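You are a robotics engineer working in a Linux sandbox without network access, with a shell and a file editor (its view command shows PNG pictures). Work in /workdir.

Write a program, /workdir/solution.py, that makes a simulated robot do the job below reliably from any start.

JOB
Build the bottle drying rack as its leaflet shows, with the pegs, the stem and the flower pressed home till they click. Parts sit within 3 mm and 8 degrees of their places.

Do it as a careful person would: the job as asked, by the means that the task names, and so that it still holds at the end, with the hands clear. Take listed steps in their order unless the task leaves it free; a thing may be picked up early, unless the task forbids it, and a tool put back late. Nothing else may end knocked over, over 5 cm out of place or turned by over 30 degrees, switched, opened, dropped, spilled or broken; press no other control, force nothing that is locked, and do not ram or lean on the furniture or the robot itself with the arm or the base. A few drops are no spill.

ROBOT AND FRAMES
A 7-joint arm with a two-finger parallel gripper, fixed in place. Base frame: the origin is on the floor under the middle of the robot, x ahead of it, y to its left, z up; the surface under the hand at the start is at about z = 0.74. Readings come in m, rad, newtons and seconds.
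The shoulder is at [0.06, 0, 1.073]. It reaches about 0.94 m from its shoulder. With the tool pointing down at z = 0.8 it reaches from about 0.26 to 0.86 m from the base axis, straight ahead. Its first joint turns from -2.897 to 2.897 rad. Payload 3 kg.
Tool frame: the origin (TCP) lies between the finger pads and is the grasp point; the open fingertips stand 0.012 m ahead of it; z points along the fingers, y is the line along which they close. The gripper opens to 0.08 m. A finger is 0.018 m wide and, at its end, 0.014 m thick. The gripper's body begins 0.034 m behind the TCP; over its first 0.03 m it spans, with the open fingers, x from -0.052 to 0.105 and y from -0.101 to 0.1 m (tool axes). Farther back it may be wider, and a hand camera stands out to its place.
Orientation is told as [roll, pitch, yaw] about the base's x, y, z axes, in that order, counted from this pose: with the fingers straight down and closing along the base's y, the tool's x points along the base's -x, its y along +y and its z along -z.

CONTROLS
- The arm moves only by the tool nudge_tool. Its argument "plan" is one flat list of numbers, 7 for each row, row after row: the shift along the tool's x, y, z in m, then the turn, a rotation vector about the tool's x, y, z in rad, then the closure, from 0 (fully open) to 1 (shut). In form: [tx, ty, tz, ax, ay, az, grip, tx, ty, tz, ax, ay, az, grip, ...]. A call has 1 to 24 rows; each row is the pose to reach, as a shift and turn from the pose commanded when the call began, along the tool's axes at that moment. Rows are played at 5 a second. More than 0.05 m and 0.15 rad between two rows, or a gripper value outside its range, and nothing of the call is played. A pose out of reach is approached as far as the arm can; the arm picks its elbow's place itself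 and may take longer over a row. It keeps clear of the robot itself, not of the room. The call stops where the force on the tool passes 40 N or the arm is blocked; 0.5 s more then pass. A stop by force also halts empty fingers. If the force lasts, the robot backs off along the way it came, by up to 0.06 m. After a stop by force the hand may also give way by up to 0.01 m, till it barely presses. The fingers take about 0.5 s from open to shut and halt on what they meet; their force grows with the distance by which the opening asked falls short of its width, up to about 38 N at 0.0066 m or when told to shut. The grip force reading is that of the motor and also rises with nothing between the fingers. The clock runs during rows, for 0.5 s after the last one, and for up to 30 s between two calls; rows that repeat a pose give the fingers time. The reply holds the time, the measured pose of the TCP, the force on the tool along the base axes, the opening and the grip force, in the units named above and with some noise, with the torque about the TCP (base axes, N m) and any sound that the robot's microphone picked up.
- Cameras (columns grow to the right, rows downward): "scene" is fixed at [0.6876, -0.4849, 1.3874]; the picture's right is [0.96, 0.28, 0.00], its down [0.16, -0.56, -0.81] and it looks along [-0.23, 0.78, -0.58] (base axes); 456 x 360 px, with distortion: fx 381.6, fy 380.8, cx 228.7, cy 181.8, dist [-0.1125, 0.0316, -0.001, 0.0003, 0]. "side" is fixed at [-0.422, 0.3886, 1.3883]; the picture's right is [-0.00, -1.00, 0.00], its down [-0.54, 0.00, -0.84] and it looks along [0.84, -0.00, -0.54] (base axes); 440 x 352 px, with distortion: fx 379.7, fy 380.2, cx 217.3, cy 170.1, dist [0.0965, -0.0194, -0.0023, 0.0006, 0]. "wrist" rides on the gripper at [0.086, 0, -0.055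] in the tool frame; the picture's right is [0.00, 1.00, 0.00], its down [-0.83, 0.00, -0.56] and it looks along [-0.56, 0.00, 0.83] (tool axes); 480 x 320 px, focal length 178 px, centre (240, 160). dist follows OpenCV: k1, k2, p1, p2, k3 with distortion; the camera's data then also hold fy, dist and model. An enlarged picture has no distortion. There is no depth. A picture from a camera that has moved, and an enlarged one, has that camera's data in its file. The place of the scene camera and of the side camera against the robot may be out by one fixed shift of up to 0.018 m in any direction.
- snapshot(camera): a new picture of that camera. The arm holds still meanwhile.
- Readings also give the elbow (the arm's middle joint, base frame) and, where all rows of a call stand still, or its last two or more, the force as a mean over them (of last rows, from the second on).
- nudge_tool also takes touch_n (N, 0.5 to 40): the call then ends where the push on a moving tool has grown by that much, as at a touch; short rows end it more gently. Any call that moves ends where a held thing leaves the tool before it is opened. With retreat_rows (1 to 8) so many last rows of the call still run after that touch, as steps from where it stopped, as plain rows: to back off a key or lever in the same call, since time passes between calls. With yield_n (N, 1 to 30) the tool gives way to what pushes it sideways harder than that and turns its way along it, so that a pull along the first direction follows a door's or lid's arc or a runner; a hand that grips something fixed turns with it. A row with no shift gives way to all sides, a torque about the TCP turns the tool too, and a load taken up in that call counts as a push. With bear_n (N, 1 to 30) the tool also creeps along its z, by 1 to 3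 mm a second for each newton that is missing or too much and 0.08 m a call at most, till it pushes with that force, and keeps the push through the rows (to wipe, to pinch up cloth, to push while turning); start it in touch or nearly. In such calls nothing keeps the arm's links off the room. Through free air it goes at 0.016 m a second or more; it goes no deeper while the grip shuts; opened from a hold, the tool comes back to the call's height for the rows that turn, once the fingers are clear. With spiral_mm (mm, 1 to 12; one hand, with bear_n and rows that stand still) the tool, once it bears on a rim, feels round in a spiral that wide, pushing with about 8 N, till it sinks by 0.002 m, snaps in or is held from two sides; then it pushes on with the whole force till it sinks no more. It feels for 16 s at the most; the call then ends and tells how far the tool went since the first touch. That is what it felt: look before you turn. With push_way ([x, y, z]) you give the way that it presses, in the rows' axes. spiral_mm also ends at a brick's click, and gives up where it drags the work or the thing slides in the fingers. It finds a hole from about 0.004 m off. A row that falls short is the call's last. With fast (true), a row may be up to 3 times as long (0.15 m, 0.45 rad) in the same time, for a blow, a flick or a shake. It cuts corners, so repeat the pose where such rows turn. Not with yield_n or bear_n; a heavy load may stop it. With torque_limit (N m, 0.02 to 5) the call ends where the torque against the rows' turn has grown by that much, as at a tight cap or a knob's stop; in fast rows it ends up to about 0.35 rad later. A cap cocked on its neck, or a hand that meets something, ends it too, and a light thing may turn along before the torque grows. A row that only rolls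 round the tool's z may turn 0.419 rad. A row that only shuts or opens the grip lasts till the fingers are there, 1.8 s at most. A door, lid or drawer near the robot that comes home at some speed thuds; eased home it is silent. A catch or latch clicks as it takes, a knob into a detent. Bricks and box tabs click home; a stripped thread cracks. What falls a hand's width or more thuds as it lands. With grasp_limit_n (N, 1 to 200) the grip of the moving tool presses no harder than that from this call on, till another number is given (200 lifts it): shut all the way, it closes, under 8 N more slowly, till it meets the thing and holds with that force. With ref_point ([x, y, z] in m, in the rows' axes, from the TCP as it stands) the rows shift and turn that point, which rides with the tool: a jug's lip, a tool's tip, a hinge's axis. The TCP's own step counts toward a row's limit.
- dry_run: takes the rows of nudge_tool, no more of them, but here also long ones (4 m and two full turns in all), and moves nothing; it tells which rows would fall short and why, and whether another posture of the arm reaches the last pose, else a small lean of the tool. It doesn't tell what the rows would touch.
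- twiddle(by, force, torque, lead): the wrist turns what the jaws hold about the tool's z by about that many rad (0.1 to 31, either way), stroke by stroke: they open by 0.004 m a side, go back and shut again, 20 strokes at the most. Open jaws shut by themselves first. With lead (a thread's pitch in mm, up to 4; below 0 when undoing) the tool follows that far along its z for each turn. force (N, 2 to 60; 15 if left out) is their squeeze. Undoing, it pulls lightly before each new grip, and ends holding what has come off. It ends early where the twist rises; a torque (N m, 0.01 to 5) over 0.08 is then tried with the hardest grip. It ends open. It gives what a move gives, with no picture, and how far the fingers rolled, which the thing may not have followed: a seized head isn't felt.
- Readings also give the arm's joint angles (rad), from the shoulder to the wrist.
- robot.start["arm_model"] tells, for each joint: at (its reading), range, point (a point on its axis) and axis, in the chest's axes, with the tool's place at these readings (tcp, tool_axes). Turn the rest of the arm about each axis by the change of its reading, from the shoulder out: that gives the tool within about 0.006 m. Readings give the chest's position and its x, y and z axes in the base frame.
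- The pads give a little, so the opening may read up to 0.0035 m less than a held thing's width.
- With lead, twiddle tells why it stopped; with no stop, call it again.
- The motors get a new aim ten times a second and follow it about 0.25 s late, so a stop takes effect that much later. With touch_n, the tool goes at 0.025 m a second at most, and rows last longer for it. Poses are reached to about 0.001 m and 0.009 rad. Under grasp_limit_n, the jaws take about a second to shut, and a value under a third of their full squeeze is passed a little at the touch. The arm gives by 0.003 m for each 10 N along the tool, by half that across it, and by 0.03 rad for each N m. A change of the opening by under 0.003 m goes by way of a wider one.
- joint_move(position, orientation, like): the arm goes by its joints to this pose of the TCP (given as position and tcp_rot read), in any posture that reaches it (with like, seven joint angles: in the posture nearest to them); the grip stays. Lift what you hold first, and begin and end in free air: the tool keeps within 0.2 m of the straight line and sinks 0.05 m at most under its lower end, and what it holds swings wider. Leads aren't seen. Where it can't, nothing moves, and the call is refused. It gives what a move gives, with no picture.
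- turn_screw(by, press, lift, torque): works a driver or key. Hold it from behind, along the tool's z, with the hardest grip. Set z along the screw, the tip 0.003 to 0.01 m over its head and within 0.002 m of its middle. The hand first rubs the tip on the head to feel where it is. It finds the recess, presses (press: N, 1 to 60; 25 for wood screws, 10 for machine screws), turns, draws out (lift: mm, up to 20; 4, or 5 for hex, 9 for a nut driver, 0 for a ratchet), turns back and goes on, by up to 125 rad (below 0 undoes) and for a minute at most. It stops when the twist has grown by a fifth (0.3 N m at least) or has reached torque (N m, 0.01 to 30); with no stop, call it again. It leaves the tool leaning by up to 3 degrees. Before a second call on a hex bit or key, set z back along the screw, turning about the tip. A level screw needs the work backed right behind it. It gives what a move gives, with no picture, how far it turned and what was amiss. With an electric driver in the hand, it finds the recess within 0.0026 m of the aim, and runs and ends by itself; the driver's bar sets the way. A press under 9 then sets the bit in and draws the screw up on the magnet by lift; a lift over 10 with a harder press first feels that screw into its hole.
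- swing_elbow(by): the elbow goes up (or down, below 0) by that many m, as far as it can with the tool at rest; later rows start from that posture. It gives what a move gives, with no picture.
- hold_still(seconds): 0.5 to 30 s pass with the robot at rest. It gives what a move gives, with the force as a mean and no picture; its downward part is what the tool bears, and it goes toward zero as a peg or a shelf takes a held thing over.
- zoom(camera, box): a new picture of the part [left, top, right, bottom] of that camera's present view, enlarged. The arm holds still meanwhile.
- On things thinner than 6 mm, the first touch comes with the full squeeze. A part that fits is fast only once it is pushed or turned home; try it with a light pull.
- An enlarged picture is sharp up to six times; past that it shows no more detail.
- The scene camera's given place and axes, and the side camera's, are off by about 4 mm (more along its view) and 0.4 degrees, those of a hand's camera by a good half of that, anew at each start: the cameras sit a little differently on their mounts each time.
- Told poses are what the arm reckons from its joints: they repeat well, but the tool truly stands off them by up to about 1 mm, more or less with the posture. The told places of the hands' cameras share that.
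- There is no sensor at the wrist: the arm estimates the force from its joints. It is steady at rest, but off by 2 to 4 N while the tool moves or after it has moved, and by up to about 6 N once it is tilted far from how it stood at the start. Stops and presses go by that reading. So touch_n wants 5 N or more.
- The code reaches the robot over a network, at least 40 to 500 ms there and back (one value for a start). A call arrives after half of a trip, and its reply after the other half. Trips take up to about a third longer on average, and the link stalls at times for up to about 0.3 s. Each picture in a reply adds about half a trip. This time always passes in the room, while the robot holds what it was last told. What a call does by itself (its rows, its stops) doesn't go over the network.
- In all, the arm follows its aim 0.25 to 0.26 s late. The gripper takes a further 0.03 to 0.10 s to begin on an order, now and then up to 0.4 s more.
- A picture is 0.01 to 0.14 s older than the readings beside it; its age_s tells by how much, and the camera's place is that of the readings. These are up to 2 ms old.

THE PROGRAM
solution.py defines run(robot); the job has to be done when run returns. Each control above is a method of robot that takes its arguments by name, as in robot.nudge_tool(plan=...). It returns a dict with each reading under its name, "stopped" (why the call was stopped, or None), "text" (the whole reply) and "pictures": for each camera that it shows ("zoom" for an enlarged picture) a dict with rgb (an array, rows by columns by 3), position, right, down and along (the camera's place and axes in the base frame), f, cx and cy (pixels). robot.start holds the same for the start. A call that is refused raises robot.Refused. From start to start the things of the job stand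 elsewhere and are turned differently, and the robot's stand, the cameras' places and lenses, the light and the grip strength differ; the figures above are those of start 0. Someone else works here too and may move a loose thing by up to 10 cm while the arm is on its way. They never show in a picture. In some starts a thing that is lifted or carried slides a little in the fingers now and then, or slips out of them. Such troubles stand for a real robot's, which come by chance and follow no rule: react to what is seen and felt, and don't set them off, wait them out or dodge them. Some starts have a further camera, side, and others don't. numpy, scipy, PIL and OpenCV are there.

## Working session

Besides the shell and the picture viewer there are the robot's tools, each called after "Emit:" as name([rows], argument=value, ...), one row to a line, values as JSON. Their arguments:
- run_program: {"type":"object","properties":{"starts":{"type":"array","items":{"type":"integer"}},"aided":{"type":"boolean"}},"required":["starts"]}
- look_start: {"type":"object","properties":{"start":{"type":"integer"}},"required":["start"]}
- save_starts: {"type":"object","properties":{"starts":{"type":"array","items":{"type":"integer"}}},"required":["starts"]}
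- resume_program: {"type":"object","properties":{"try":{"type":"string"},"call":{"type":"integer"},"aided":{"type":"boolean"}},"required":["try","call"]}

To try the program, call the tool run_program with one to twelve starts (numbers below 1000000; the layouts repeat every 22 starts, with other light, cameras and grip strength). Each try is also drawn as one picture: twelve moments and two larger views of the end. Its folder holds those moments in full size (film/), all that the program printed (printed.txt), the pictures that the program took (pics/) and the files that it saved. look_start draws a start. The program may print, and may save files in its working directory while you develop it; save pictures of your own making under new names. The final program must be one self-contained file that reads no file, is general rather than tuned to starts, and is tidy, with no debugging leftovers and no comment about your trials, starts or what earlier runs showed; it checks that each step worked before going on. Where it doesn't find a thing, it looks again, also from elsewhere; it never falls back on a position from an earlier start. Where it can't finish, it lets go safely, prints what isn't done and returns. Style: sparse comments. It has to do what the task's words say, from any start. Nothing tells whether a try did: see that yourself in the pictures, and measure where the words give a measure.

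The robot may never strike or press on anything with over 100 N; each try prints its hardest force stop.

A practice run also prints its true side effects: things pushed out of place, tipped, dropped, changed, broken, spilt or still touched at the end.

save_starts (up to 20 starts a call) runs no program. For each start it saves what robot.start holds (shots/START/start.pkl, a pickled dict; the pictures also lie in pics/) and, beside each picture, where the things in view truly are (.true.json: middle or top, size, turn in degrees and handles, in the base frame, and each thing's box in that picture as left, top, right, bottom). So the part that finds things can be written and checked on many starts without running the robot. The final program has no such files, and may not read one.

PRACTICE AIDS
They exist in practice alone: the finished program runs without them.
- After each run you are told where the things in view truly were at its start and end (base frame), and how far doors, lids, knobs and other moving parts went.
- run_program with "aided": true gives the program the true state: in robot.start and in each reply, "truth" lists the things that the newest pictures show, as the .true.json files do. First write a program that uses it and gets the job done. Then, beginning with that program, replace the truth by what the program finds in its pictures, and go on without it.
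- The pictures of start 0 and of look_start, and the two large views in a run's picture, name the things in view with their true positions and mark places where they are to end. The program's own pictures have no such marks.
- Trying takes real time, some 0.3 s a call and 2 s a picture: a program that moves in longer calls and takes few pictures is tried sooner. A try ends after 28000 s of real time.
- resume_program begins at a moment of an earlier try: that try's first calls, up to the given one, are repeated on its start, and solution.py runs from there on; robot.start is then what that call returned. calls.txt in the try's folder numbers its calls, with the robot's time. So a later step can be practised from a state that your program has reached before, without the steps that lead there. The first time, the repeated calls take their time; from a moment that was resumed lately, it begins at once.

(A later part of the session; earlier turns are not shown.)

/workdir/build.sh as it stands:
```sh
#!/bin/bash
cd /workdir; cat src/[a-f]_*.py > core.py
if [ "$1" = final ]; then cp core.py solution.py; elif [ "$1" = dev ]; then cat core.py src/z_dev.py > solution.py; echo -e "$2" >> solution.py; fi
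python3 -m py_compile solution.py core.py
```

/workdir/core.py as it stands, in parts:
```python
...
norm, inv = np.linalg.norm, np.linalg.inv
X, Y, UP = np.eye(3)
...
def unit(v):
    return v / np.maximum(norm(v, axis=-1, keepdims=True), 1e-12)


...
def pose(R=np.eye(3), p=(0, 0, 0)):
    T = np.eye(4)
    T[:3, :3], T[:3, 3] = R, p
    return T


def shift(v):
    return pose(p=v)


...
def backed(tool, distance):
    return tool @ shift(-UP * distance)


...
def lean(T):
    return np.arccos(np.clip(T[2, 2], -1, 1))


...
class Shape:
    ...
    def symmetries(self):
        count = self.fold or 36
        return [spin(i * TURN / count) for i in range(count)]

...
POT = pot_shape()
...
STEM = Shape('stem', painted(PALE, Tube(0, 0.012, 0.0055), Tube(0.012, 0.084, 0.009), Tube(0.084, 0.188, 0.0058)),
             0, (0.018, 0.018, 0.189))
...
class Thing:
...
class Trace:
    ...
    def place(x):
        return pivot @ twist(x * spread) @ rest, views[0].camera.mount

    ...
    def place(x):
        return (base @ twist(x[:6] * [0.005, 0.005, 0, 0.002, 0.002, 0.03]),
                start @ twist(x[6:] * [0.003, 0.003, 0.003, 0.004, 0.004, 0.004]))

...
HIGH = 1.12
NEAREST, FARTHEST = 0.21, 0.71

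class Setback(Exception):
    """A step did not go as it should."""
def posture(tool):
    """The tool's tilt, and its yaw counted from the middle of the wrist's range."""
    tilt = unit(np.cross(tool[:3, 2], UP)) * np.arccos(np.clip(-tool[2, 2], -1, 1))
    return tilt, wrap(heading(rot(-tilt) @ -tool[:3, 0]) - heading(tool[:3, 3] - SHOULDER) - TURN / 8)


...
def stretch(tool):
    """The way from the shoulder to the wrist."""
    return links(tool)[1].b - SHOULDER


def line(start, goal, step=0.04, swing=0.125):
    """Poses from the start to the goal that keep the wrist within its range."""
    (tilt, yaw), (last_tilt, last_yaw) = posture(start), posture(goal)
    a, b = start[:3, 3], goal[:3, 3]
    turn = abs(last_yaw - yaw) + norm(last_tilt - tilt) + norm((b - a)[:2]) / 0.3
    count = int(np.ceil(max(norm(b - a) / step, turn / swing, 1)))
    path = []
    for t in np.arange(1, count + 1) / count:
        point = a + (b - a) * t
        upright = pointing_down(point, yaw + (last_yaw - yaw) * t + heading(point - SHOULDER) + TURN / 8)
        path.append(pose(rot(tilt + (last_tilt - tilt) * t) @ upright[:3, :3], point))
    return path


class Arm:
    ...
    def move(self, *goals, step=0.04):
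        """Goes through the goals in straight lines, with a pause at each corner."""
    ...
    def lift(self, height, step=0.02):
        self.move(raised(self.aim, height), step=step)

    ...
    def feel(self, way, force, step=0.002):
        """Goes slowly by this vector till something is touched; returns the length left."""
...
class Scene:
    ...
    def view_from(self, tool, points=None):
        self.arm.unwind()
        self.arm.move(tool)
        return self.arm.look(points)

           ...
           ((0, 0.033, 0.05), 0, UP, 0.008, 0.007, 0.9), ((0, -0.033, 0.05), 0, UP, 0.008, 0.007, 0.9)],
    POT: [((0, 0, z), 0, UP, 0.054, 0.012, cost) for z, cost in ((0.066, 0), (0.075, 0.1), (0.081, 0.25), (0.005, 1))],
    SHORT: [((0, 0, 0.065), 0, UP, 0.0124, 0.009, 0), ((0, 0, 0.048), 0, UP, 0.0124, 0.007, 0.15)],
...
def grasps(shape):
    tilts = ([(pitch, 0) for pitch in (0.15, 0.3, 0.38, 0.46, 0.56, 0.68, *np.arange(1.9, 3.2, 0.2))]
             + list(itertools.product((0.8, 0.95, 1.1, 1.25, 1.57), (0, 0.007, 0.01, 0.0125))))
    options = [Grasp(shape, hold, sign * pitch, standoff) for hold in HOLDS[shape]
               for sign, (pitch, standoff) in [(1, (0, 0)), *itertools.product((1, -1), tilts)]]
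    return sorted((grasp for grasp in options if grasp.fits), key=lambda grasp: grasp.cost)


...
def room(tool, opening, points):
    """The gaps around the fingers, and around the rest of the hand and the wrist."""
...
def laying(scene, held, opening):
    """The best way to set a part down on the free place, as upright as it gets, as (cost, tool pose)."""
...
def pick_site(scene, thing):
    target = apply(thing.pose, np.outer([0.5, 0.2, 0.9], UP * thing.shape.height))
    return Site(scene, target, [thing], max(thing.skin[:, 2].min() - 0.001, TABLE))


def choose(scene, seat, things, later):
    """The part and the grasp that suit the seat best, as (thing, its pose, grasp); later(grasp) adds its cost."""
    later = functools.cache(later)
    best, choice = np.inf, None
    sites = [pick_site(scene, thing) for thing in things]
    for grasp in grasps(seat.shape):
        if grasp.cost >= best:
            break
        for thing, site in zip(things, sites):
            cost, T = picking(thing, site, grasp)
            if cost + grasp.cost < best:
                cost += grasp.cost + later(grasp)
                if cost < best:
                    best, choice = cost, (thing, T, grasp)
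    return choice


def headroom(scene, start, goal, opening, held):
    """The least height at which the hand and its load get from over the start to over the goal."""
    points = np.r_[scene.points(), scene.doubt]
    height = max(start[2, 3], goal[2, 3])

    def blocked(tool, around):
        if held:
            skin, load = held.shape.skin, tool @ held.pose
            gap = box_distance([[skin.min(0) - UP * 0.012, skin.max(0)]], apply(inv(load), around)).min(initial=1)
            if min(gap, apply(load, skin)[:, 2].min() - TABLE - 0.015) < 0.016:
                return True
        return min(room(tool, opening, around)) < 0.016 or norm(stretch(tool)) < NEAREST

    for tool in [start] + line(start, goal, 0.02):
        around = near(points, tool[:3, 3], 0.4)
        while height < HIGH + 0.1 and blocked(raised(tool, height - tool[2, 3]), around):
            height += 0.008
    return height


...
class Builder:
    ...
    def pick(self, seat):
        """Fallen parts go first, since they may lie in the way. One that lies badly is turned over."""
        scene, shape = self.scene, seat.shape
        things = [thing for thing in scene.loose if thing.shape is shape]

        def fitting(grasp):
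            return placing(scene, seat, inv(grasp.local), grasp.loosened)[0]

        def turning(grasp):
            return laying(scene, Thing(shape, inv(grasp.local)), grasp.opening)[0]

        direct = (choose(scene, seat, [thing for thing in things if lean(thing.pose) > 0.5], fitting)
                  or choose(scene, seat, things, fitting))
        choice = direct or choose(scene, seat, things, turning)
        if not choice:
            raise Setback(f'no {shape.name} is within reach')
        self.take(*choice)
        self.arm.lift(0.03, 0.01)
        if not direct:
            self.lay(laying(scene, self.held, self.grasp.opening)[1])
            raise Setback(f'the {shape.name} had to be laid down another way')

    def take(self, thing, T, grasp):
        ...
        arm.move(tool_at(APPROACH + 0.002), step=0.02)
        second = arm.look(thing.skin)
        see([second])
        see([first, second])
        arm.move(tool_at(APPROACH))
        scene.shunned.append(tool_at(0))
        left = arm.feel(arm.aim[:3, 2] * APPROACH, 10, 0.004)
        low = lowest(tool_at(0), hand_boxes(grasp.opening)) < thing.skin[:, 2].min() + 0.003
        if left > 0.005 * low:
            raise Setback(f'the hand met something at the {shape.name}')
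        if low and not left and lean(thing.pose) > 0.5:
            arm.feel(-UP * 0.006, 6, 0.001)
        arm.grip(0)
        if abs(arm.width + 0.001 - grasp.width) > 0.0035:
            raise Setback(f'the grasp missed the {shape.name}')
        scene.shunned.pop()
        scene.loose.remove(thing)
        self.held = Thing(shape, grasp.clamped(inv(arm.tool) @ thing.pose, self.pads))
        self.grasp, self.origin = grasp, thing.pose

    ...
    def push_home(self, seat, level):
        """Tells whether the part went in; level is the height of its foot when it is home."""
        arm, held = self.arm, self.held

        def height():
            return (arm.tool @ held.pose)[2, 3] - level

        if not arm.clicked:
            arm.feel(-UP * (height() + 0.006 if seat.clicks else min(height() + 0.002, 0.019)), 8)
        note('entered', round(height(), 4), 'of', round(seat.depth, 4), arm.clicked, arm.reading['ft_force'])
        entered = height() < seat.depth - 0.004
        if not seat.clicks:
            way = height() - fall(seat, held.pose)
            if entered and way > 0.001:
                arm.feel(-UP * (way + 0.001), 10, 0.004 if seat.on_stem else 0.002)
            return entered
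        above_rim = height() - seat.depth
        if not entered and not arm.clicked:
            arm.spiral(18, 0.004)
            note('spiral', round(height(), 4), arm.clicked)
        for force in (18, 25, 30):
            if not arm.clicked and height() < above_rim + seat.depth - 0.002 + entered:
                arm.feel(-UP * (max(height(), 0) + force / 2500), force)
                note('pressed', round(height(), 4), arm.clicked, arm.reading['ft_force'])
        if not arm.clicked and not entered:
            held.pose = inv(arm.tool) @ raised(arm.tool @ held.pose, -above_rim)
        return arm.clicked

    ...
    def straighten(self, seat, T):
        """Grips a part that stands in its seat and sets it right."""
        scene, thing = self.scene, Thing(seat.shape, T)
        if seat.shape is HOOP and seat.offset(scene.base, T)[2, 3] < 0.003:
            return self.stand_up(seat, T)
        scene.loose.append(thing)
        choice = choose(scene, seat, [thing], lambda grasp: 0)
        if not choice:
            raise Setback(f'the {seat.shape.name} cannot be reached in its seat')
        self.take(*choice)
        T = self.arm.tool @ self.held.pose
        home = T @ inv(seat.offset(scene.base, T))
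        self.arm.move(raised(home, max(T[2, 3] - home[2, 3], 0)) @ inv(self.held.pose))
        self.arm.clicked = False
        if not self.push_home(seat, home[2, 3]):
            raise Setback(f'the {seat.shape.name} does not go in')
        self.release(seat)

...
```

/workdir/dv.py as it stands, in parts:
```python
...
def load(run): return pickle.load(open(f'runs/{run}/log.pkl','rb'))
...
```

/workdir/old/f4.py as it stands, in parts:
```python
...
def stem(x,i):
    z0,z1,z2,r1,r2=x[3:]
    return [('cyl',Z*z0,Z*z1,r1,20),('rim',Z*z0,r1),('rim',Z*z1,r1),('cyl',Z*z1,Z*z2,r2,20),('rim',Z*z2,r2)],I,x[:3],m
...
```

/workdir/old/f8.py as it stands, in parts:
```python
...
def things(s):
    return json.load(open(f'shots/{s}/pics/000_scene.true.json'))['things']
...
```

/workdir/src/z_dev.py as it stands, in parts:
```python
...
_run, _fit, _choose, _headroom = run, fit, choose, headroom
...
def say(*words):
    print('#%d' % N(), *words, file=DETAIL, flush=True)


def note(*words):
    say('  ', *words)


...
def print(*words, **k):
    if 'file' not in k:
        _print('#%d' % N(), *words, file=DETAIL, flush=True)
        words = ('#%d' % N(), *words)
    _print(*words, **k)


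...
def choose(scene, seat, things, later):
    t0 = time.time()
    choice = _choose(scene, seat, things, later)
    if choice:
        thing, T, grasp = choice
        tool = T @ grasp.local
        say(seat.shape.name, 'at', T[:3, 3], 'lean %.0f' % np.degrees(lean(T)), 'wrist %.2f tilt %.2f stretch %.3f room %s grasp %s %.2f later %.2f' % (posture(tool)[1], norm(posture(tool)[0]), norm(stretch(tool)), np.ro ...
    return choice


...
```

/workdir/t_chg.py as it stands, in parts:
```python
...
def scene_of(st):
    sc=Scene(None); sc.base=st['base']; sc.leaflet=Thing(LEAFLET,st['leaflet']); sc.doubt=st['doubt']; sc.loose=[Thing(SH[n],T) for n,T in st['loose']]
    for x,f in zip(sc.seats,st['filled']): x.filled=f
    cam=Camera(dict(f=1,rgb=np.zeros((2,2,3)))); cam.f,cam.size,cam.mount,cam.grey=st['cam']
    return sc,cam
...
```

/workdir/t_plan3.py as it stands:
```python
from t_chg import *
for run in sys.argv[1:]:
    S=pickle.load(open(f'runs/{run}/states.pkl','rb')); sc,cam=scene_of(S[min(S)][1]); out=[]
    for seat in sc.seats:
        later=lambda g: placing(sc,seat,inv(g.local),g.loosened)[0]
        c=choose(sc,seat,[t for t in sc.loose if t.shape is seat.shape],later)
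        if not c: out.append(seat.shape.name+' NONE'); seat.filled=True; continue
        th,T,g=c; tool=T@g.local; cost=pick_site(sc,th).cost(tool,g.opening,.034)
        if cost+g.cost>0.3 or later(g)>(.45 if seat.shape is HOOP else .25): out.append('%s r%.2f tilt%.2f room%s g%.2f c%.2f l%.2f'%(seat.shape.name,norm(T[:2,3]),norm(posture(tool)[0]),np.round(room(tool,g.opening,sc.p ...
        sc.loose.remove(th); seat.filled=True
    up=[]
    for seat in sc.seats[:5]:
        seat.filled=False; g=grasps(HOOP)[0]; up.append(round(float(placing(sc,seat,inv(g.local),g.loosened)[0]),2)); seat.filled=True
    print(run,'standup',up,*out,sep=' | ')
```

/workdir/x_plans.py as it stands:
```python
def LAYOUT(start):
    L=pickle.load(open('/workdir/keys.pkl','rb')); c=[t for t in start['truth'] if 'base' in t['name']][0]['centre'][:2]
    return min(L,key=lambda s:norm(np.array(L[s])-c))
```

```bash
cd /workdir && python3 - <<'E'
def sub(p,a,b):
    s=open(p).read(); assert s.count(a)==1,(p,a,s.count(a)); open(p,'w').write(s.replace(a,b))
c,d,e,f,z=('src/'+x+'.py' for x in('c_arm','d_scene','e_plan','f_task','z_dev'))
sub(c,'NEAREST, FARTHEST = 0.21, 0.71','NEAREST, FARTHEST = 0.21, 0.713')
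sub(c,'''def line(start''','''def within_reach(tool):
    """The pose moved in or out as far as the arm needs."""
    way = stretch(tool)
    spread = np.clip(norm(way[:2]), NEAREST, np.sqrt((FARTHEST - 0.01) ** 2 - way[2] ** 2))
    return shift(unit(way * [1, 1, 0]) * (spread - norm(way[:2]))) @ tool


def line(start''')
sub(d,'''        self.arm.move(tool)
        return''','''        self.arm.move(within_reach(tool))
        return''')
sub(e,'(0.15, 0.3, 0.38, 0.46, 0.56, 0.68,','(0.15, 0.3, 0.35, 0.4, 0.45, 0.5, 0.58, 0.68,')
sub(e,'(0.081, 0.25)','(0.082, 0.25)')
sub(e,'''def choose(scene, seat, things, later):
    """The part and the grasp that suit the seat best, as (thing, its pose, grasp); later(grasp) adds its cost."""
    later = functools.cache(later)
    best, choice = np.inf, None
    sites = [pick_site(scene, thing) for thing in things]
    for grasp in grasps(seat.shape):
''','''def choose(scene, things, later=lambda grasp: 0):
    """The best one of equal parts to take, as (thing, its pose, grasp); later(grasp) is the cost of what follows."""
    later = functools.cache(later)
    best, choice = np.inf, None
    sites = [pick_site(scene, thing) for thing in things]
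    for grasp in grasps(things[0].shape) if things else []:
''')
sub(e,'''def headroom(''','''def hindrances(scene, things):
    """The loose parts that keep the hand from the things."""
    for other in scene.loose:
        cleared = copy.copy(scene)
        cleared.loose = [thing for thing in scene.loose if thing is not other]
        close = [thing for thing in things if thing is not other and norm(thing.middle - other.middle) < 0.25]
        if choose(cleared, close):
            yield other


def removal(scene, things):
    """The choice for the first of the things that can be taken to the free place."""
    for thing in things:
        choice = choose(scene, [thing], lambda grasp: laying(scene, Thing(thing.shape, inv(grasp.local)), grasp.opening)[0])
        if choice:
            return choice


def headroom(''')
sub(f,'''        """Fallen parts go first, since they may lie in the way. One that lies badly is turned over."""''','''        """Fallen parts go first. If none can go straight to its seat, it is turned over, or the way is cleared."""''')
sub(f,'''        def turning(grasp):
            return laying(scene, Thing(shape, inv(grasp.local)), grasp.opening)[0]

        direct = (choose(scene, seat, [thing for thing in things if lean(thing.pose) > 0.5], fitting)
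                  or choose(scene, seat, things, fitting))
        choice = direct or choose(scene, seat, things, turning)
''','''        fallen = [thing for thing in things if lean(thing.pose) > 0.5]
        direct = choose(scene, fallen, fitting) or choose(scene, things, fitting)
        choice = direct or removal(scene, things) or removal(scene, hindrances(scene, things))
''')
sub(f,"f'the {shape.name} had to be laid down another way'","f'a {choice[0].shape.name} had to be laid down elsewhere'")
sub(f,'choose(scene, seat, [thing], lambda grasp: 0)','choose(scene, [thing])')
sub(f,'''        if left > 0.005 * low:
            raise Setback(f'the hand met something at the {shape.name}')
        if low and not left and lean(thing.pose) > 0.5:
            arm.feel(-UP * 0.006, 6, 0.001)
''','''        lying = lean(thing.pose) > 0.5
        if left > low * (0.005 if lying else 0.009):
            raise Setback(f'the hand met something at the {shape.name}')
        if left and not lying:
            arm.lift(0.001)
        if low and lying and not left:
            arm.feel(-UP * 0.006, 6, 0.001)
''')
sub(f,'''        if not arm.clicked and not entered:
            held.pose''','''        if arm.clicked and arm.push < 6:
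            arm.feel(-UP * 0.005, 10, 0.001)
            note('after', round(height(), 4), arm.reading['ft_force'])
        if not arm.clicked and not entered:
            held.pose''')
sub(z,'''def choose(scene, seat, things, later):
    t0 = time.time()
    choice = _choose(scene, seat, things, later)''','''def choose(scene, things, later=lambda grasp: 0):
    t0 = time.time()
    choice = _choose(scene, things, later)''')
sub(z,"say(seat.shape.name, 'at'","say(thing.shape.name, 'at'")
sub('t_plan3.py','choose(sc,seat,[','choose(sc,[')
E
./build.sh && python3 t_plan3.py 026_start40 026_start29 026_start39 && python3 - <<'E'
from t_chg import *
S=pickle.load(open('runs/026_start40/states.pkl','rb')); n=[k for k,v in S.items() if v[0]=='pick'][5]; sc,cam=scene_of(S[n][1]); sc.free=S[n][1]['free']
pot=[t for t in sc.loose if t.shape is POT][0]; pot.pose=shift([.02,-.015,0])@pot.pose
t0=time.time(); print(choose(sc,[pot]),time.time()-t0); c=removal(sc,hindrances(sc,[pot])); print(c[0].shape.name,c[2].point,time.time()-t0)
cost,tool=laying(sc,Thing(STEM,inv(c[2].local)),c[2].opening); print(cost,tool@inv(c[2].local))
E
```

```text
026_start40 | standup | [0.65, 0.65, 0.65, 0.65, 0.58] | hoop r0.49 tilt0.05 room[0.012 0.033] g0.00 c0.02 l0.58 | hoop r0.50 tilt0.05 room[0.012 0.033] g0.00 c0.03 l0.58 | hoop r0.52 tilt0.06 room[0.012 0.034] g0.00 c0.03 l0.58 | hoop r0.54 tilt0.05 room[0.056 0.09 ] g0.00 c0.01 l0.58 | pot NONE
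026_start29 | standup | [0.67, 0.67, 0.68, 0.68, 0.6] | hoop r0.57 tilt0.04 room[0.012 0.033] g0.00 c0.03 l0.59 | hoop r0.59 tilt0.05 room[0.013 0.033] g0.00 c0.03 l0.59 | hoop r0.61 tilt0.05 room[0.012 0.033] g0.00 c0.03 l0.59 | hoop r0.64 tilt0.06 room[1.  0.1] g0.00 c0.01 l0.59 | pot r0.91 tilt0.38 room[0.054 0.008] g0.39 c0.54 l0.01 | flower r0.90 tilt0.78 room[1.    0.008] g0.46 c0.73 l0.20
026_start39 | standup | [0.65, 0.65, 0.65, 0.65, 0.58] | hoop r0.52 tilt0.05 room[0.012 0.033] g0.00 c0.03 l0.58 | hoop r0.54 tilt0.05 room[0.013 0.034] g0.00 c0.02 l0.58 | hoop r0.56 tilt0.06 room[0.012 0.033] g0.00 c0.03 l0.58 | hoop r0.58 tilt0.06 room[0.078 0.091] g0.00 c0.01 l0.58 | pot r0.89 tilt0.43 room[0.056 0.008] g0.27 c0.38 l0.02
None 3.6893367767333984
stem [0.    0.    0.174] 14.809470176696777
0.0004362209360441329 [[ 0.934  -0.3573  0.      0.5111]
 [ 0.3573  0.934   0.      0.1956]
 [ 0.      0.      1.      0.741 ]
 [ 0.      0.      0.      1.    ]]
```

```bash
cd /workdir && python3 - <<'E'
from t_chg import *
S=pickle.load(open('runs/026_start40/states.pkl','rb'))
for n in [k for k,v in S.items() if v[0]=='pick'][4:]:
    sc,cam=scene_of(S[n][1]); sc.free=S[n][1]['free']
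    pot=[t for t in sc.loose if t.shape is POT][0]; site=pick_site(sc,pot); stem=[t for t in sc.loose if t.shape is STEM][0]
    res=[]
    for g in grasps(POT):
        if g.cost>.7: break
        for t in POT.symmetries():
            tool=pot.pose@t@g.local; st=norm(stretch(tool))
            if st<.716 and abs(posture(tool)[1])<2.65: res.append((round(float(min(min(room(T,g.opening,site.points)) for T in (tool,backed(tool,.034)))),4),round(float(st),4),round(float(g.cost),2)))
    print(n,pot.pose[:3,3],pot.pose[:3,2],stem.pose[:3,3],sorted(res)[::-1][:4],bool(choose(sc,[pot])))
E
```

```text
121 [ 0.7683 -0.4988  0.7404] [ 0.0138 -0.0024  0.9999] [ 0.676  -0.4361  0.7463] [(0.0064, 0.7136, 0.39), (0.006, 0.7145, 0.39), (0.0056, 0.7148, 0.39), (0.0017, 0.7153, 0.24)] False
313 [ 0.7683 -0.4987  0.7406] [ 0.0138 -0.0021  0.9999] [ 0.6757 -0.4359  0.7464] [(0.0064, 0.7135, 0.39), (0.0061, 0.7144, 0.39), (0.0056, 0.7147, 0.39), (0.0018, 0.7152, 0.24)] False
```

```bash
cd /workdir && sed -i 's/(0.15, 0.3, 0.35, 0.4, 0.45, 0.5, 0.58, 0.68,/(0.15, *np.arange(0.3, 0.52, 0.03), 0.58, 0.68,/' src/e_plan.py && ./build.sh && python3 t_plan3.py 026_start40 026_start29 026_start39 | sed 's/hoop r[^|]*| //g'; ./build.sh dev "$(cat x_plans.py)
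MAXSET=25; MAXT=1500; ATTEMPTS=5
def PLANS(h, start):
    r=np.random.default_rng(h); k=LAYOUT(start)
    if k in (2,18): return [5,12,13,14,15,16],{}
    only=[[12,13,14,15,16],[0,1,5,6,9]][k%2]
    return only,{i:r.uniform(.3,1) for i in only}"
```

```text
026_start40 | standup | [0.65, 0.65, 0.65, 0.65, 0.58] | pot r0.92 tilt0.41 room[0.064 0.005] g0.40 c0.86 l0.00
026_start29 | standup | [0.67, 0.67, 0.68, 0.68, 0.6] | pot r0.91 tilt0.37 room[0.054 0.009] g0.38 c0.52 l0.01 | wide ring r0.84 tilt0.34 room[0.049 0.013] g0.11 c0.19 l0.00 | flower r0.90 tilt0.78 room[1.    0.008] g0.46 c0.73 l0.20
026_start39 | standup | [0.65, 0.65, 0.65, 0.65, 0.58] | pot r0.89 tilt0.46 room[0.055 0.01 ] g0.29 c0.30 l0.02
```

Emit:
run_program(starts=[46,62,42,43,54,55,56,57], aided=true)

```text
start 46: the program ran to its end; ended at 271 s after 153 calls; force stops 0; side effects: none; picture: runs/027_start46/film.png
truly, at the start (base frame, m): drying rack base middle [0.193, -0.504, 0.756], turned -42.0 degrees; plate hoop middle [0.446, -0.088, 0.782], turned -135.0 degrees; plate hoop middle [0.414, -0.12, 0.782], turned -135.0 degrees; plate hoop middle [0.383, -0.152, 0.782], turned -135.0 degrees; plate hoop middle [0.351, -0.184, 0.782], turned -135.0 degrees; plate hoop middle [0.319, -0.216, 0.782], turned -135.0 degrees; wide branch ring middle [0.553, -0.181, 0.761], turned 33.0 degrees; narrow branch ring middle [0.598, -0.28, 0.761], turned 166.0 degrees; spacer sleeve middle [0.559, -0.058, 0.76], turned 18.0 degrees; spoon pot middle [0.002, -0.851, 0.784], turned 48.0 degrees; short bottle peg middle [-0.021, -0.554, 0.788], turned -137.0 degrees; short bottle peg middle [-0.138, -0.662, 0.788], turned -137.0 degrees; short bottle peg middle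 [-0.012, -0.681, 0.788], turned -137.0 degrees; tall bottle peg middle [-0.08, -0.608, 0.811], turned -137.0 degrees; tall bottle peg middle [0.047, -0.627, 0.811], turned -137.0 degrees; tall bottle peg middle [-0.07, -0.736, 0.811], turned -137.0 degrees
truly, at the end (base frame, m): drying rack base middle [0.193, -0.504, 0.756], turned -43.0 degrees; plate hoop middle [0.446, -0.088, 0.782], turned -135.0 degrees; plate hoop middle [0.414, -0.12, 0.782], turned -135.0 degrees; plate hoop middle [0.383, -0.152, 0.782], turned -135.0 degrees; plate hoop middle [0.351, -0.184, 0.782], turned -135.0 degrees; plate hoop middle [0.319, -0.216, 0.782], turned -135.0 degrees; wide branch ring middle [0.151, -0.394, 0.862], turned -132.0 degrees; narrow branch ring middle [0.15, -0.394, 0.928], turned 137.0 degrees; spacer sleeve middle [0.15, -0.394, 0.891], turned -115.0 degrees; spoon pot middle [0.218, -0.453, 0.799], turned 65.0 degrees; short bottle peg middle [-0.021, -0.554, 0.788], turned -137.0 degrees; short bottle peg middle [-0.138, -0.662, 0.788], turned -137.0 degrees; short bottle peg middle [-0.012, -0.681, 0.788], turned -137.0 degrees; tall bottle peg middle [-0.08, -0.608, 0.811], turned -137.0 degrees; tall bottle peg middle [0.047, -0.627, 0.811], turned -137.0 degrees; tall bottle peg middle [-0.071, -0.736, 0.811], turned -137.0 degrees
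#153 built
#153 calls 154 real 420 s sim 271.0 {'nudge_tool': 310, 'snapshot': 25, 'joint_move': 2, 'zoom': 21}

start 62: the program ran to its end; ended at 300 s after 155 calls; force stops 0; side effects: none; picture: runs/027_start62/film.png
truly, at the start (base frame, m): drying rack base middle [0.58, -0.148, 0.756], turned -88.0 degrees; plate hoop middle [0.478, 0.253, 0.782], turned -90.0 degrees; plate hoop middle [0.478, 0.208, 0.782], turned -90.0 degrees; plate hoop middle [0.478, 0.163, 0.782], turned -90.0 degrees; plate hoop middle [0.478, 0.118, 0.782], turned -90.0 degrees; plate hoop middle [0.478, 0.073, 0.782], turned -90.0 degrees; wide branch ring middle [0.803, 0.222, 0.757], turned -153.0 degrees; narrow branch ring middle [0.802, 0.103, 0.757], turned 117.0 degrees; spacer sleeve middle [0.554, 0.086, 0.764], turned -133.0 degrees; spoon pot middle [0.769, -0.5, 0.78], turned -103.0 degrees; short bottle peg middle [0.465, -0.419, 0.788], turned -89.0 degrees; short bottle peg middle [0.467, -0.579, 0.788], turned -89.0 degrees; short bottle peg middle [0.566, -0.498, 0.788], turned -89.0 degrees; tall bottle peg middle [0.466, -0.499, 0.811], turned -89.0 degrees; tall bottle peg middle [0.565, -0.418, 0.811], turned -89.0 degrees; tall bottle peg middle [0.567, -0.578, 0.811], turned -89.0 degrees
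truly, at the end (base frame, m): drying rack base middle [0.58, -0.148, 0.756], turned -88.0 degrees; plate hoop middle [0.478, 0.253, 0.782], turned -90.0 degrees; plate hoop middle [0.478, 0.208, 0.782], turned -90.0 degrees; plate hoop middle [0.478, 0.163, 0.782], turned -90.0 degrees; plate hoop middle [0.478, 0.118, 0.782], turned -90.0 degrees; plate hoop middle [0.478, 0.073, 0.782], turned -90.0 degrees; wide branch ring middle [0.629, -0.042, 0.862], turned -89.0 degrees; narrow branch ring middle [0.629, -0.042, 0.928], turned -178.0 degrees; spacer sleeve middle [0.629, -0.042, 0.891], turned 64.0 degrees; spoon pot middle [0.635, -0.132, 0.799], turned 103.0 degrees; short bottle peg middle [0.465, -0.419, 0.788], turned -89.0 degrees; short bottle peg middle [0.467, -0.579, 0.788], turned -89.0 degrees; short bottle peg middle [0.566, -0.498, 0.788], turned -89.0 degrees; tall bottle peg middle [0.466, -0.499, 0.811], turned -89.0 degrees; tall bottle peg middle [0.565, -0.418, 0.811], turned -89.0 degrees; tall bottle peg middle [0.567, -0.578, 0.811], turned -89.0 degrees
#155 built
#155 calls 156 real 458 s sim 300.1 {'nudge_tool': 339, 'snapshot': 25, 'zoom': 22}

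start 42: the program ran to its end; ended at 1501 s after 648 calls; force stops 2, the hardest at 40 N; side effects: none; picture: runs/027_start42/film.png
truly, at the start (base frame, m): drying rack base middle [0.508, -0.168, 0.756], turned -91.0 degrees; plate hoop middle [0.378, 0.253, 0.782], turned -90.0 degrees; plate hoop middle [0.378, 0.208, 0.782], turned -90.0 degrees; plate hoop middle [0.378, 0.163, 0.782], turned -90.0 degrees; plate hoop middle [0.378, 0.118, 0.782], turned -90.0 degrees; plate hoop middle [0.378, 0.073, 0.782], turned -90.0 degrees; wide branch ring middle [0.486, 0.151, 0.761], turned 28.0 degrees; narrow branch ring middle [0.506, 0.363, 0.757], turned 42.0 degrees; spacer sleeve middle [0.742, 0.189, 0.76], turned -48.0 degrees; spoon pot middle [0.598, -0.518, 0.784], turned -80.0 degrees; short bottle peg middle [0.368, -0.412, 0.788], turned -90.0 degrees; short bottle peg middle [0.368, -0.572, 0.788], turned -90.0 degrees; short bottle peg middle [0.468, -0.492, 0.788], turned -90.0 degrees; tall bottle peg middle [0.368, -0.492, 0.811], turned -90.0 degrees; tall bottle peg middle [0.468, -0.412, 0.811], turned -90.0 degrees; tall bottle peg middle [0.468, -0.572, 0.811], turned -90.0 degrees
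truly, at the end (base frame, m): drying rack base middle [0.508, -0.168, 0.756], turned -91.0 degrees; plate hoop middle [0.378, 0.253, 0.782], turned -90.0 degrees; plate hoop middle [0.378, 0.208, 0.782], turned -90.0 degrees; plate hoop middle [0.378, 0.163, 0.782], turned -90.0 degrees; plate hoop middle [0.378, 0.118, 0.782], turned -90.0 degrees; plate hoop middle [0.378, 0.073, 0.782], turned -90.0 degrees; wide branch ring middle [0.562, -0.063, 0.862], turned 0.0 degrees; narrow branch ring middle [0.542, 0.091, 0.761], turned 74.0 degrees; spacer sleeve middle [0.562, -0.064, 0.891], turned -46.0 degrees; spoon pot middle [0.598, -0.518, 0.784], turned -80.0 degrees; short bottle peg middle [0.368, -0.412, 0.788], turned -90.0 degrees; short bottle peg middle [0.368, -0.572, 0.788], turned -90.0 degrees; short bottle peg middle [0.468, -0.492, 0.788], turned -90.0 degrees; tall bottle peg middle [0.368, -0.492, 0.811], turned -90.0 degrees; tall bottle peg middle [0.468, -0.412, 0.811], turned -90.0 degrees; tall bottle peg middle [0.468, -0.572, 0.811], turned -90.0 degrees
#59 DROPPED stem [ 0.5668 -0.1641  0.9871] width 0.0
#59 stem: test drop
#158 DROPPED wide ring [0.5253 0.044  1.1196] width 0.0
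#158 wide ring: test drop
#252 DROPPED sleeve [0.6473 0.0559 1.0228] width 0.0
#252 sleeve: test drop
#320 narrow ring: stopped in row 3: the force on the tool passed its limit at 40 N (the readings are from after the stop); the commanded pose is now the measured one
#356 narrow ring: the hand met something at the narrow ring
#414 narrow ring: stopped in row 3: the force on the tool passed its limit at 40 N (the readings are from after the stop); the commanded pose is now the measured one
#467 narrow ring: the hand met something at the narrow ring
#535 DROPPED narrow ring [0.5457 0.0673 1.0183] width 0.0
#535 narrow ring: test drop
#535 GIVEN UP the narrow ring could not be fitted
#551 DROPPED flower [ 0.535  -0.0793  1.0057] width 0.0
#551 flower: test drop
#580 flower: no flower is within reach
#609 flower: no flower is within reach
#638 flower: no flower is within reach
#648 ENOUGH time
#648 calls 649 real 2226 s sim 1501.4 {'nudge_tool': 1468, 'snapshot': 112, 'zoom': 93, 'joint_move': 10}

start 43: the program did not end by itself; ended at 154 s after 80 calls; force stops 0; side effects: none; picture: runs/027_start43/film.png
truly, at the start (base frame, m): drying rack base middle [0.354, 0.353, 0.756], turned -43.0 degrees; plate hoop middle [-0.018, 0.552, 0.782], turned -45.0 degrees; plate hoop middle [0.014, 0.52, 0.782], turned -45.0 degrees; plate hoop middle [0.046, 0.489, 0.782], turned -45.0 degrees; plate hoop middle [0.078, 0.457, 0.782], turned -45.0 degrees; plate hoop middle [0.11, 0.425, 0.782], turned -45.0 degrees; wide branch ring middle [0.279, 0.69, 0.757], turned 113.0 degrees; narrow branch ring middle [0.162, 0.318, 0.757], turned 42.0 degrees; spacer sleeve middle [0.011, 0.686, 0.76], turned 3.0 degrees; spoon pot middle [0.701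, 0.09, 0.784], turned 51.0 degrees; short bottle peg middle [0.447, 0.075, 0.788], turned -45.0 degrees; short bottle peg middle [0.559, -0.039, 0.788], turned -45.0 degrees; short bottle peg middle [0.574, 0.088, 0.788], turned -45.0 degrees; tall bottle peg middle [0.503, 0.018, 0.811], turned -45.0 degrees; tall bottle peg middle [0.518, 0.146, 0.811], turned -45.0 degrees; tall bottle peg middle [0.63, 0.031, 0.811], turned -45.0 degrees
truly, at the end (base frame, m): drying rack base middle [0.354, 0.353, 0.756], turned -43.0 degrees; plate hoop middle [-0.018, 0.552, 0.782], turned -45.0 degrees; plate hoop middle [0.014, 0.52, 0.782], turned -45.0 degrees; plate hoop middle [0.046, 0.489, 0.782], turned -45.0 degrees; plate hoop middle [0.078, 0.457, 0.782], turned -45.0 degrees; plate hoop middle [0.238, 0.305, 0.756], turned 47.0 degrees; wide branch ring middle [0.279, 0.69, 0.757], turned 113.0 degrees; narrow branch ring middle [0.16, 0.313, 0.757], turned -11.0 degrees; spacer sleeve middle [0.011, 0.686, 0.76], turned 3.0 degrees; spoon pot middle [0.701, 0.09, 0.784], turned 51.0 degrees; short bottle peg middle [0.447, 0.075, 0.788], turned -45.0 degrees; short bottle peg middle [0.559, -0.039, 0.788], turned -45.0 degrees; short bottle peg middle [0.574, 0.088, 0.788], turned -45.0 degrees; tall bottle peg middle [0.503, 0.018, 0.811], turned -45.0 degrees; tall bottle peg middle [0.518, 0.146, 0.811], turned -45.0 degrees; tall bottle peg middle [0.63, 0.031, 0.811], turned -45.0 degrees
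#51 DROPPED hoop [0.2558 0.3524 0.886 ] width 0.0
#51 hoop: test drop

start 54: the program ran to its end; ended at 1517 s after 564 calls; force stops 1, the hardest at 40 N; side effects: none; picture: runs/027_start54/film.png
truly, at the start (base frame, m): drying rack base middle [0.532, -0.052, 0.756], turned -3.0 degrees; plate hoop middle [0.428, 0.403, 0.782], turned -90.0 degrees; plate hoop middle [0.428, 0.358, 0.782], turned -90.0 degrees; plate hoop middle [0.428, 0.313, 0.782], turned -90.0 degrees; plate hoop middle [0.428, 0.268, 0.782], turned -90.0 degrees; plate hoop middle [0.428, 0.223, 0.782], turned -90.0 degrees; wide branch ring middle [0.415, 0.502, 0.757], turned -41.0 degrees; narrow branch ring middle [0.722, 0.266, 0.757], turned -47.0 degrees; spacer sleeve middle [0.629, 0.214, 0.764], turned -165.0 degrees; spoon pot middle [0.649, -0.427, 0.784], turned 166.0 degrees; short bottle peg middle [0.424, -0.259, 0.788], turned -89.0 degrees; short bottle peg middle [0.427, -0.419, 0.788], turned -89.0 degrees; short bottle peg middle [0.525, -0.337, 0.788], turned -89.0 degrees; tall bottle peg middle [0.425, -0.339, 0.811], turned -89.0 degrees; tall bottle peg middle [0.524, -0.257, 0.811], turned -89.0 degrees; tall bottle peg middle [0.527, -0.417, 0.811], turned -89.0 degrees
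truly, at the end (base frame, m): drying rack base middle [0.531, -0.052, 0.756], turned -2.0 degrees; plate hoop middle [0.428, 0.403, 0.782], turned -90.0 degrees; plate hoop middle [0.428, 0.358, 0.782], turned -90.0 degrees; plate hoop middle [0.428, 0.313, 0.782], turned -90.0 degrees; plate hoop middle [0.428, 0.268, 0.782], turned -90.0 degrees; plate hoop middle [0.428, 0.223, 0.782], turned -90.0 degrees; wide branch ring middle [0.429, 0.005, 0.862], turned -3.0 degrees; narrow branch ring middle [0.428, 0.004, 0.888], turned 88.0 degrees; spacer sleeve middle [0.466, 0.082, 0.75], turned -89.0 degrees; spoon pot middle [0.649, -0.427, 0.784], turned 166.0 degrees; short bottle peg middle [0.424, -0.259, 0.788], turned -89.0 degrees; short bottle peg middle [0.427, -0.419, 0.788], turned -89.0 degrees; short bottle peg middle [0.525, -0.337, 0.788], turned -89.0 degrees; tall bottle peg middle [0.425, -0.339, 0.811], turned -89.0 degrees; tall bottle peg middle [0.524, -0.257, 0.811], turned -89.0 degrees; tall bottle peg middle [0.527, -0.417, 0.811], turned -89.0 degrees
#51 DROPPED stem [ 0.4877 -0.0799  0.9871] width 0.0
#51 stem: test drop
#104 wide ring: stopped in row 3: the force on the tool passed its limit at 40 N (the readings are from after the stop); the commanded pose is now the measured one
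#139 DROPPED wide ring [0.4251 0.0384 1.0173] width 0.0
#139 wide ring: test drop
#200 DROPPED sleeve [0.4706 0.0504 1.0228] width 0.0
#200 sleeve: test drop
#232 sleeve: the sleeve has been moved
#265 sleeve: the sleeve has been moved
#298 sleeve: the sleeve has been moved
#331 sleeve: the sleeve has been moved
#331 GIVEN UP the sleeve could not be fitted
#349 DROPPED narrow ring [0.4417 0.0165 1.1199] width 0.0
#349 narrow ring: test drop
#412 narrow ring: the narrow ring is not in its seat
#534 narrow ring: no narrow ring is within reach
#564 ENOUGH time
#564 calls 565 real 2005 s sim 1517.1 {'nudge_tool': 1292, 'snapshot': 147, 'zoom': 87, 'joint_move': 14}

start 55: the program ran to its end; ended at 1501 s after 570 calls; force stops 0; side effects: none; picture: runs/027_start55/film.png
truly, at the start (base frame, m): drying rack base middle [0.473, -0.013, 0.756], turned 30.0 degrees; plate hoop middle [0.378, 0.403, 0.782], turned -90.0 degrees; plate hoop middle [0.378, 0.358, 0.782], turned -90.0 degrees; plate hoop middle [0.378, 0.313, 0.782], turned -90.0 degrees; plate hoop middle [0.378, 0.268, 0.782], turned -90.0 degrees; plate hoop middle [0.378, 0.223, 0.782], turned -90.0 degrees; wide branch ring middle [0.529, 0.494, 0.757], turned 142.0 degrees; narrow branch ring middle [0.349, 0.494, 0.757], turned 126.0 degrees; spacer sleeve middle [0.705, 0.263, 0.76], turned -80.0 degrees; spoon pot middle [0.602, -0.354, 0.784], turned 32.0 degrees; short bottle peg middle [0.365, -0.265, 0.788], turned -91.0 degrees; short bottle peg middle [0.36, -0.424, 0.788], turned -91.0 degrees; short bottle peg middle [0.462, -0.347, 0.788], turned -91.0 degrees; tall bottle peg middle [0.362, -0.344, 0.811], turned -91.0 degrees; tall bottle peg middle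 [0.464, -0.267, 0.811], turned -91.0 degrees; tall bottle peg middle [0.46, -0.427, 0.811], turned -91.0 degrees
truly, at the end (base frame, m): drying rack base middle [0.473, -0.013, 0.756], turned 30.0 degrees; plate hoop middle [0.378, 0.403, 0.782], turned -90.0 degrees; plate hoop middle [0.458, -0.077, 0.797], turned -149.0 degrees; plate hoop middle [0.469, 0.12, 0.755], turned -60.0 degrees; plate hoop middle [0.488, -0.06, 0.797], turned -150.0 degrees; plate hoop middle [0.388, 0.087, 0.754], turned -37.0 degrees; wide branch ring middle [0.529, 0.494, 0.757], turned 142.0 degrees; narrow branch ring middle [0.349, 0.494, 0.757], turned 126.0 degrees; spacer sleeve middle [0.705, 0.263, 0.76], turned -80.0 degrees; spoon pot middle [0.433, 0.028, 0.799], turned 24.0 degrees; short bottle peg middle [0.562, -0.037, 0.803], turned 120.0 degrees; short bottle peg middle [0.361, -0.425, 0.788], turned -91.0 degrees; short bottle peg middle [0.492, -0.253, 0.786], turned -107.0 degrees; tall bottle peg middle [0.619, -0.005, 0.826], turned -81.0 degrees; tall bottle peg middle [0.465, -0.268, 0.811], turned -88.0 degrees; tall bottle peg middle [0.656, -0.093, 0.748], turned -30.0 degrees
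#51 DROPPED hoop [0.4376 0.0663 0.8858] width 0.0
#51 hoop: test drop
#113 DROPPED hoop [0.4206 0.1161 0.9418] width 0.0
#113 hoop: test drop
#202 DROPPED pot [ 0.5333 -0.196   1.0344] width 0.0
#202 pot: test drop
#292 pot: a pot had to be laid down elsewhere
#415 DROPPED short peg [ 0.5017 -0.2292  0.9665] width 0.0
#415 short peg: test drop
#500 DROPPED tall peg [ 0.5898 -0.0854  0.9626] width 0.0
#500 tall peg: test drop
#570 ENOUGH time
#570 calls 571 real 2101 s sim 1500.5 {'nudge_tool': 1302, 'snapshot': 84, 'zoom': 98, 'joint_move': 5}

start 56: the program ran to its end; ended at 424 s after 174 calls; force stops 0; side effects: none; picture: runs/027_start56/film.png
truly, at the start (base frame, m): drying rack base middle [0.563, -0.11, 0.756], turned -90.0 degrees; plate hoop middle [0.41, 0.31, 0.782], turned -88.0 degrees; plate hoop middle [0.412, 0.265, 0.782], turned -88.0 degrees; plate hoop middle [0.413, 0.22, 0.782], turned -88.0 degrees; plate hoop middle [0.415, 0.175, 0.782], turned -88.0 degrees; plate hoop middle [0.416, 0.13, 0.782], turned -88.0 degrees; wide branch ring middle [0.649, 0.308, 0.761], turned -21.0 degrees; narrow branch ring middle [0.384, -0.188, 0.757], turned 136.0 degrees; spacer sleeve middle [0.362, 0.396, 0.76], turned 129.0 degrees; spoon pot middle [0.59, -0.477, 0.784], turned 16.0 degrees; short bottle peg middle [0.418, -0.355, 0.788], turned -90.0 degrees; short bottle peg middle [0.418, -0.515, 0.788], turned -90.0 degrees; short bottle peg middle [0.518, -0.435, 0.788], turned -90.0 degrees; tall bottle peg middle [0.418, -0.435, 0.811], turned -90.0 degrees; tall bottle peg middle [0.518, -0.355, 0.811], turned -90.0 degrees; tall bottle peg middle [0.518, -0.515, 0.811], turned -90.0 degrees
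truly, at the end (base frame, m): drying rack base middle [0.563, -0.11, 0.756], turned -90.0 degrees; plate hoop middle [0.41, 0.31, 0.782], turned -88.0 degrees; plate hoop middle [0.412, 0.265, 0.782], turned -88.0 degrees; plate hoop middle [0.413, 0.22, 0.782], turned -88.0 degrees; plate hoop middle [0.415, 0.175, 0.782], turned -88.0 degrees; plate hoop middle [0.416, 0.13, 0.782], turned -88.0 degrees; wide branch ring middle [0.649, 0.308, 0.761], turned -21.0 degrees; narrow branch ring middle [0.384, -0.188, 0.757], turned 136.0 degrees; spacer sleeve middle [0.362, 0.396, 0.76], turned 129.0 degrees; spoon pot middle [0.59, -0.477, 0.784], turned 16.0 degrees; short bottle peg middle [0.418, -0.355, 0.788], turned -90.0 degrees; short bottle peg middle [0.418, -0.515, 0.788], turned -90.0 degrees; short bottle peg middle [0.518, -0.435, 0.788], turned -90.0 degrees; tall bottle peg middle [0.418, -0.435, 0.811], turned -90.0 degrees; tall bottle peg middle [0.518, -0.355, 0.811], turned -90.0 degrees; tall bottle peg middle [0.518, -0.515, 0.811], turned -90.0 degrees
#51 DROPPED stem [ 0.6199 -0.1408  0.9871] width 0.0
#51 stem: test drop
#79 stem: no stem is within reach
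#118 stem: no stem is within reach
#146 stem: no stem is within reach
#174 stem: no stem is within reach
#174 GIVEN UP the stem could not be fitted
#174 Traceback (most recent call last):
  File "solution.py", line 1888, in run
    b.fill(seat)
    ~~~~~~^^^^^^
  File "solution.py", line 1628, in fill
    raise Setback(f'the {seat.shape.name} could not be fitted')
<run_path>.Setback: the stem could not be fitted

#174 calls 175 real 599 s sim 423.2 {'nudge_tool': 305, 'snapshot': 52, 'zoom': 22, 'joint_move': 5}

start 57: the program ran to its end; ended at 1001 s after 415 calls; force stops 0; side effects: none; picture: runs/027_start57/film.png
truly, at the start (base frame, m): drying rack base middle [0.414, 0.258, 0.756], turned 53.0 degrees; plate hoop middle [0.053, 0.482, 0.782], turned -45.0 degrees; plate hoop middle [0.085, 0.45, 0.782], turned -45.0 degrees; plate hoop middle [0.117, 0.418, 0.782], turned -45.0 degrees; plate hoop middle [0.148, 0.386, 0.782], turned -45.0 degrees; plate hoop middle [0.18, 0.354, 0.782], turned -45.0 degrees; wide branch ring middle [0.049, 0.597, 0.757], turned 114.0 degrees; narrow branch ring middle [0.188, 0.559, 0.761], turned -38.0 degrees; spacer sleeve middle [0.221, 0.282, 0.76], turned -31.0 degrees; spoon pot middle [0.787, 0.282, 0.78], turned 121.0 degrees; short bottle peg middle [0.511, 0.009, 0.788], turned -45.0 degrees; short bottle peg middle [0.624, -0.104, 0.788], turned -45.0 degrees; short bottle peg middle [0.639, 0.023, 0.788], turned -45.0 degrees; tall bottle peg middle [0.568, -0.047, 0.811], turned -45.0 degrees; tall bottle peg middle [0.582, 0.08, 0.811], turned -45.0 degrees; tall bottle peg middle [0.695, -0.033, 0.811], turned -45.0 degrees
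truly, at the end (base frame, m): drying rack base middle [0.414, 0.258, 0.756], turned 53.0 degrees; plate hoop middle [0.053, 0.482, 0.782], turned -45.0 degrees; plate hoop middle [0.425, 0.194, 0.797], turned -127.0 degrees; plate hoop middle [0.337, 0.417, 0.75], turned -18.0 degrees; plate hoop middle [0.443, 0.217, 0.797], turned -126.0 degrees; plate hoop middle [0.246, 0.235, 0.754], turned -61.0 degrees; wide branch ring middle [0.049, 0.597, 0.757], turned 114.0 degrees; narrow branch ring middle [0.188, 0.559, 0.761], turned -38.0 degrees; spacer sleeve middle [0.225, 0.281, 0.76], turned -28.0 degrees; spoon pot middle [0.361, 0.281, 0.799], turned 26.0 degrees; short bottle peg middle [0.619, 0.269, 0.748], turned -127.0 degrees; short bottle peg middle [0.625, -0.104, 0.788], turned -45.0 degrees; short bottle peg middle [0.505, 0.271, 0.803], turned -105.0 degrees; tall bottle peg middle [0.545, 0.322, 0.826], turned -4.0 degrees; tall bottle peg middle [0.592, 0.186, 0.755], turned 171.0 degrees; tall bottle peg middle [0.696, -0.033, 0.811], turned -45.0 degrees
#51 DROPPED hoop [0.2885 0.2985 0.8856] width 0.0
#51 hoop: test drop
#113 DROPPED hoop [0.2636 0.312  0.9258] width 0.0
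#113 hoop: test drop
#191 DROPPED pot [0.6569 0.2808 0.9229] width 0.0
#191 pot: test drop
#270 DROPPED short peg [0.5073 0.2409 0.8776] width 0.0
#270 short peg: test drop
#345 DROPPED tall peg [0.5736 0.1525 0.9225] width 0.0
#345 tall peg: test drop
#415 built
#415 calls 416 real 1419 s sim 1000.9 {'nudge_tool': 896, 'snapshot': 76, 'zoom': 62, 'joint_move': 6}
```

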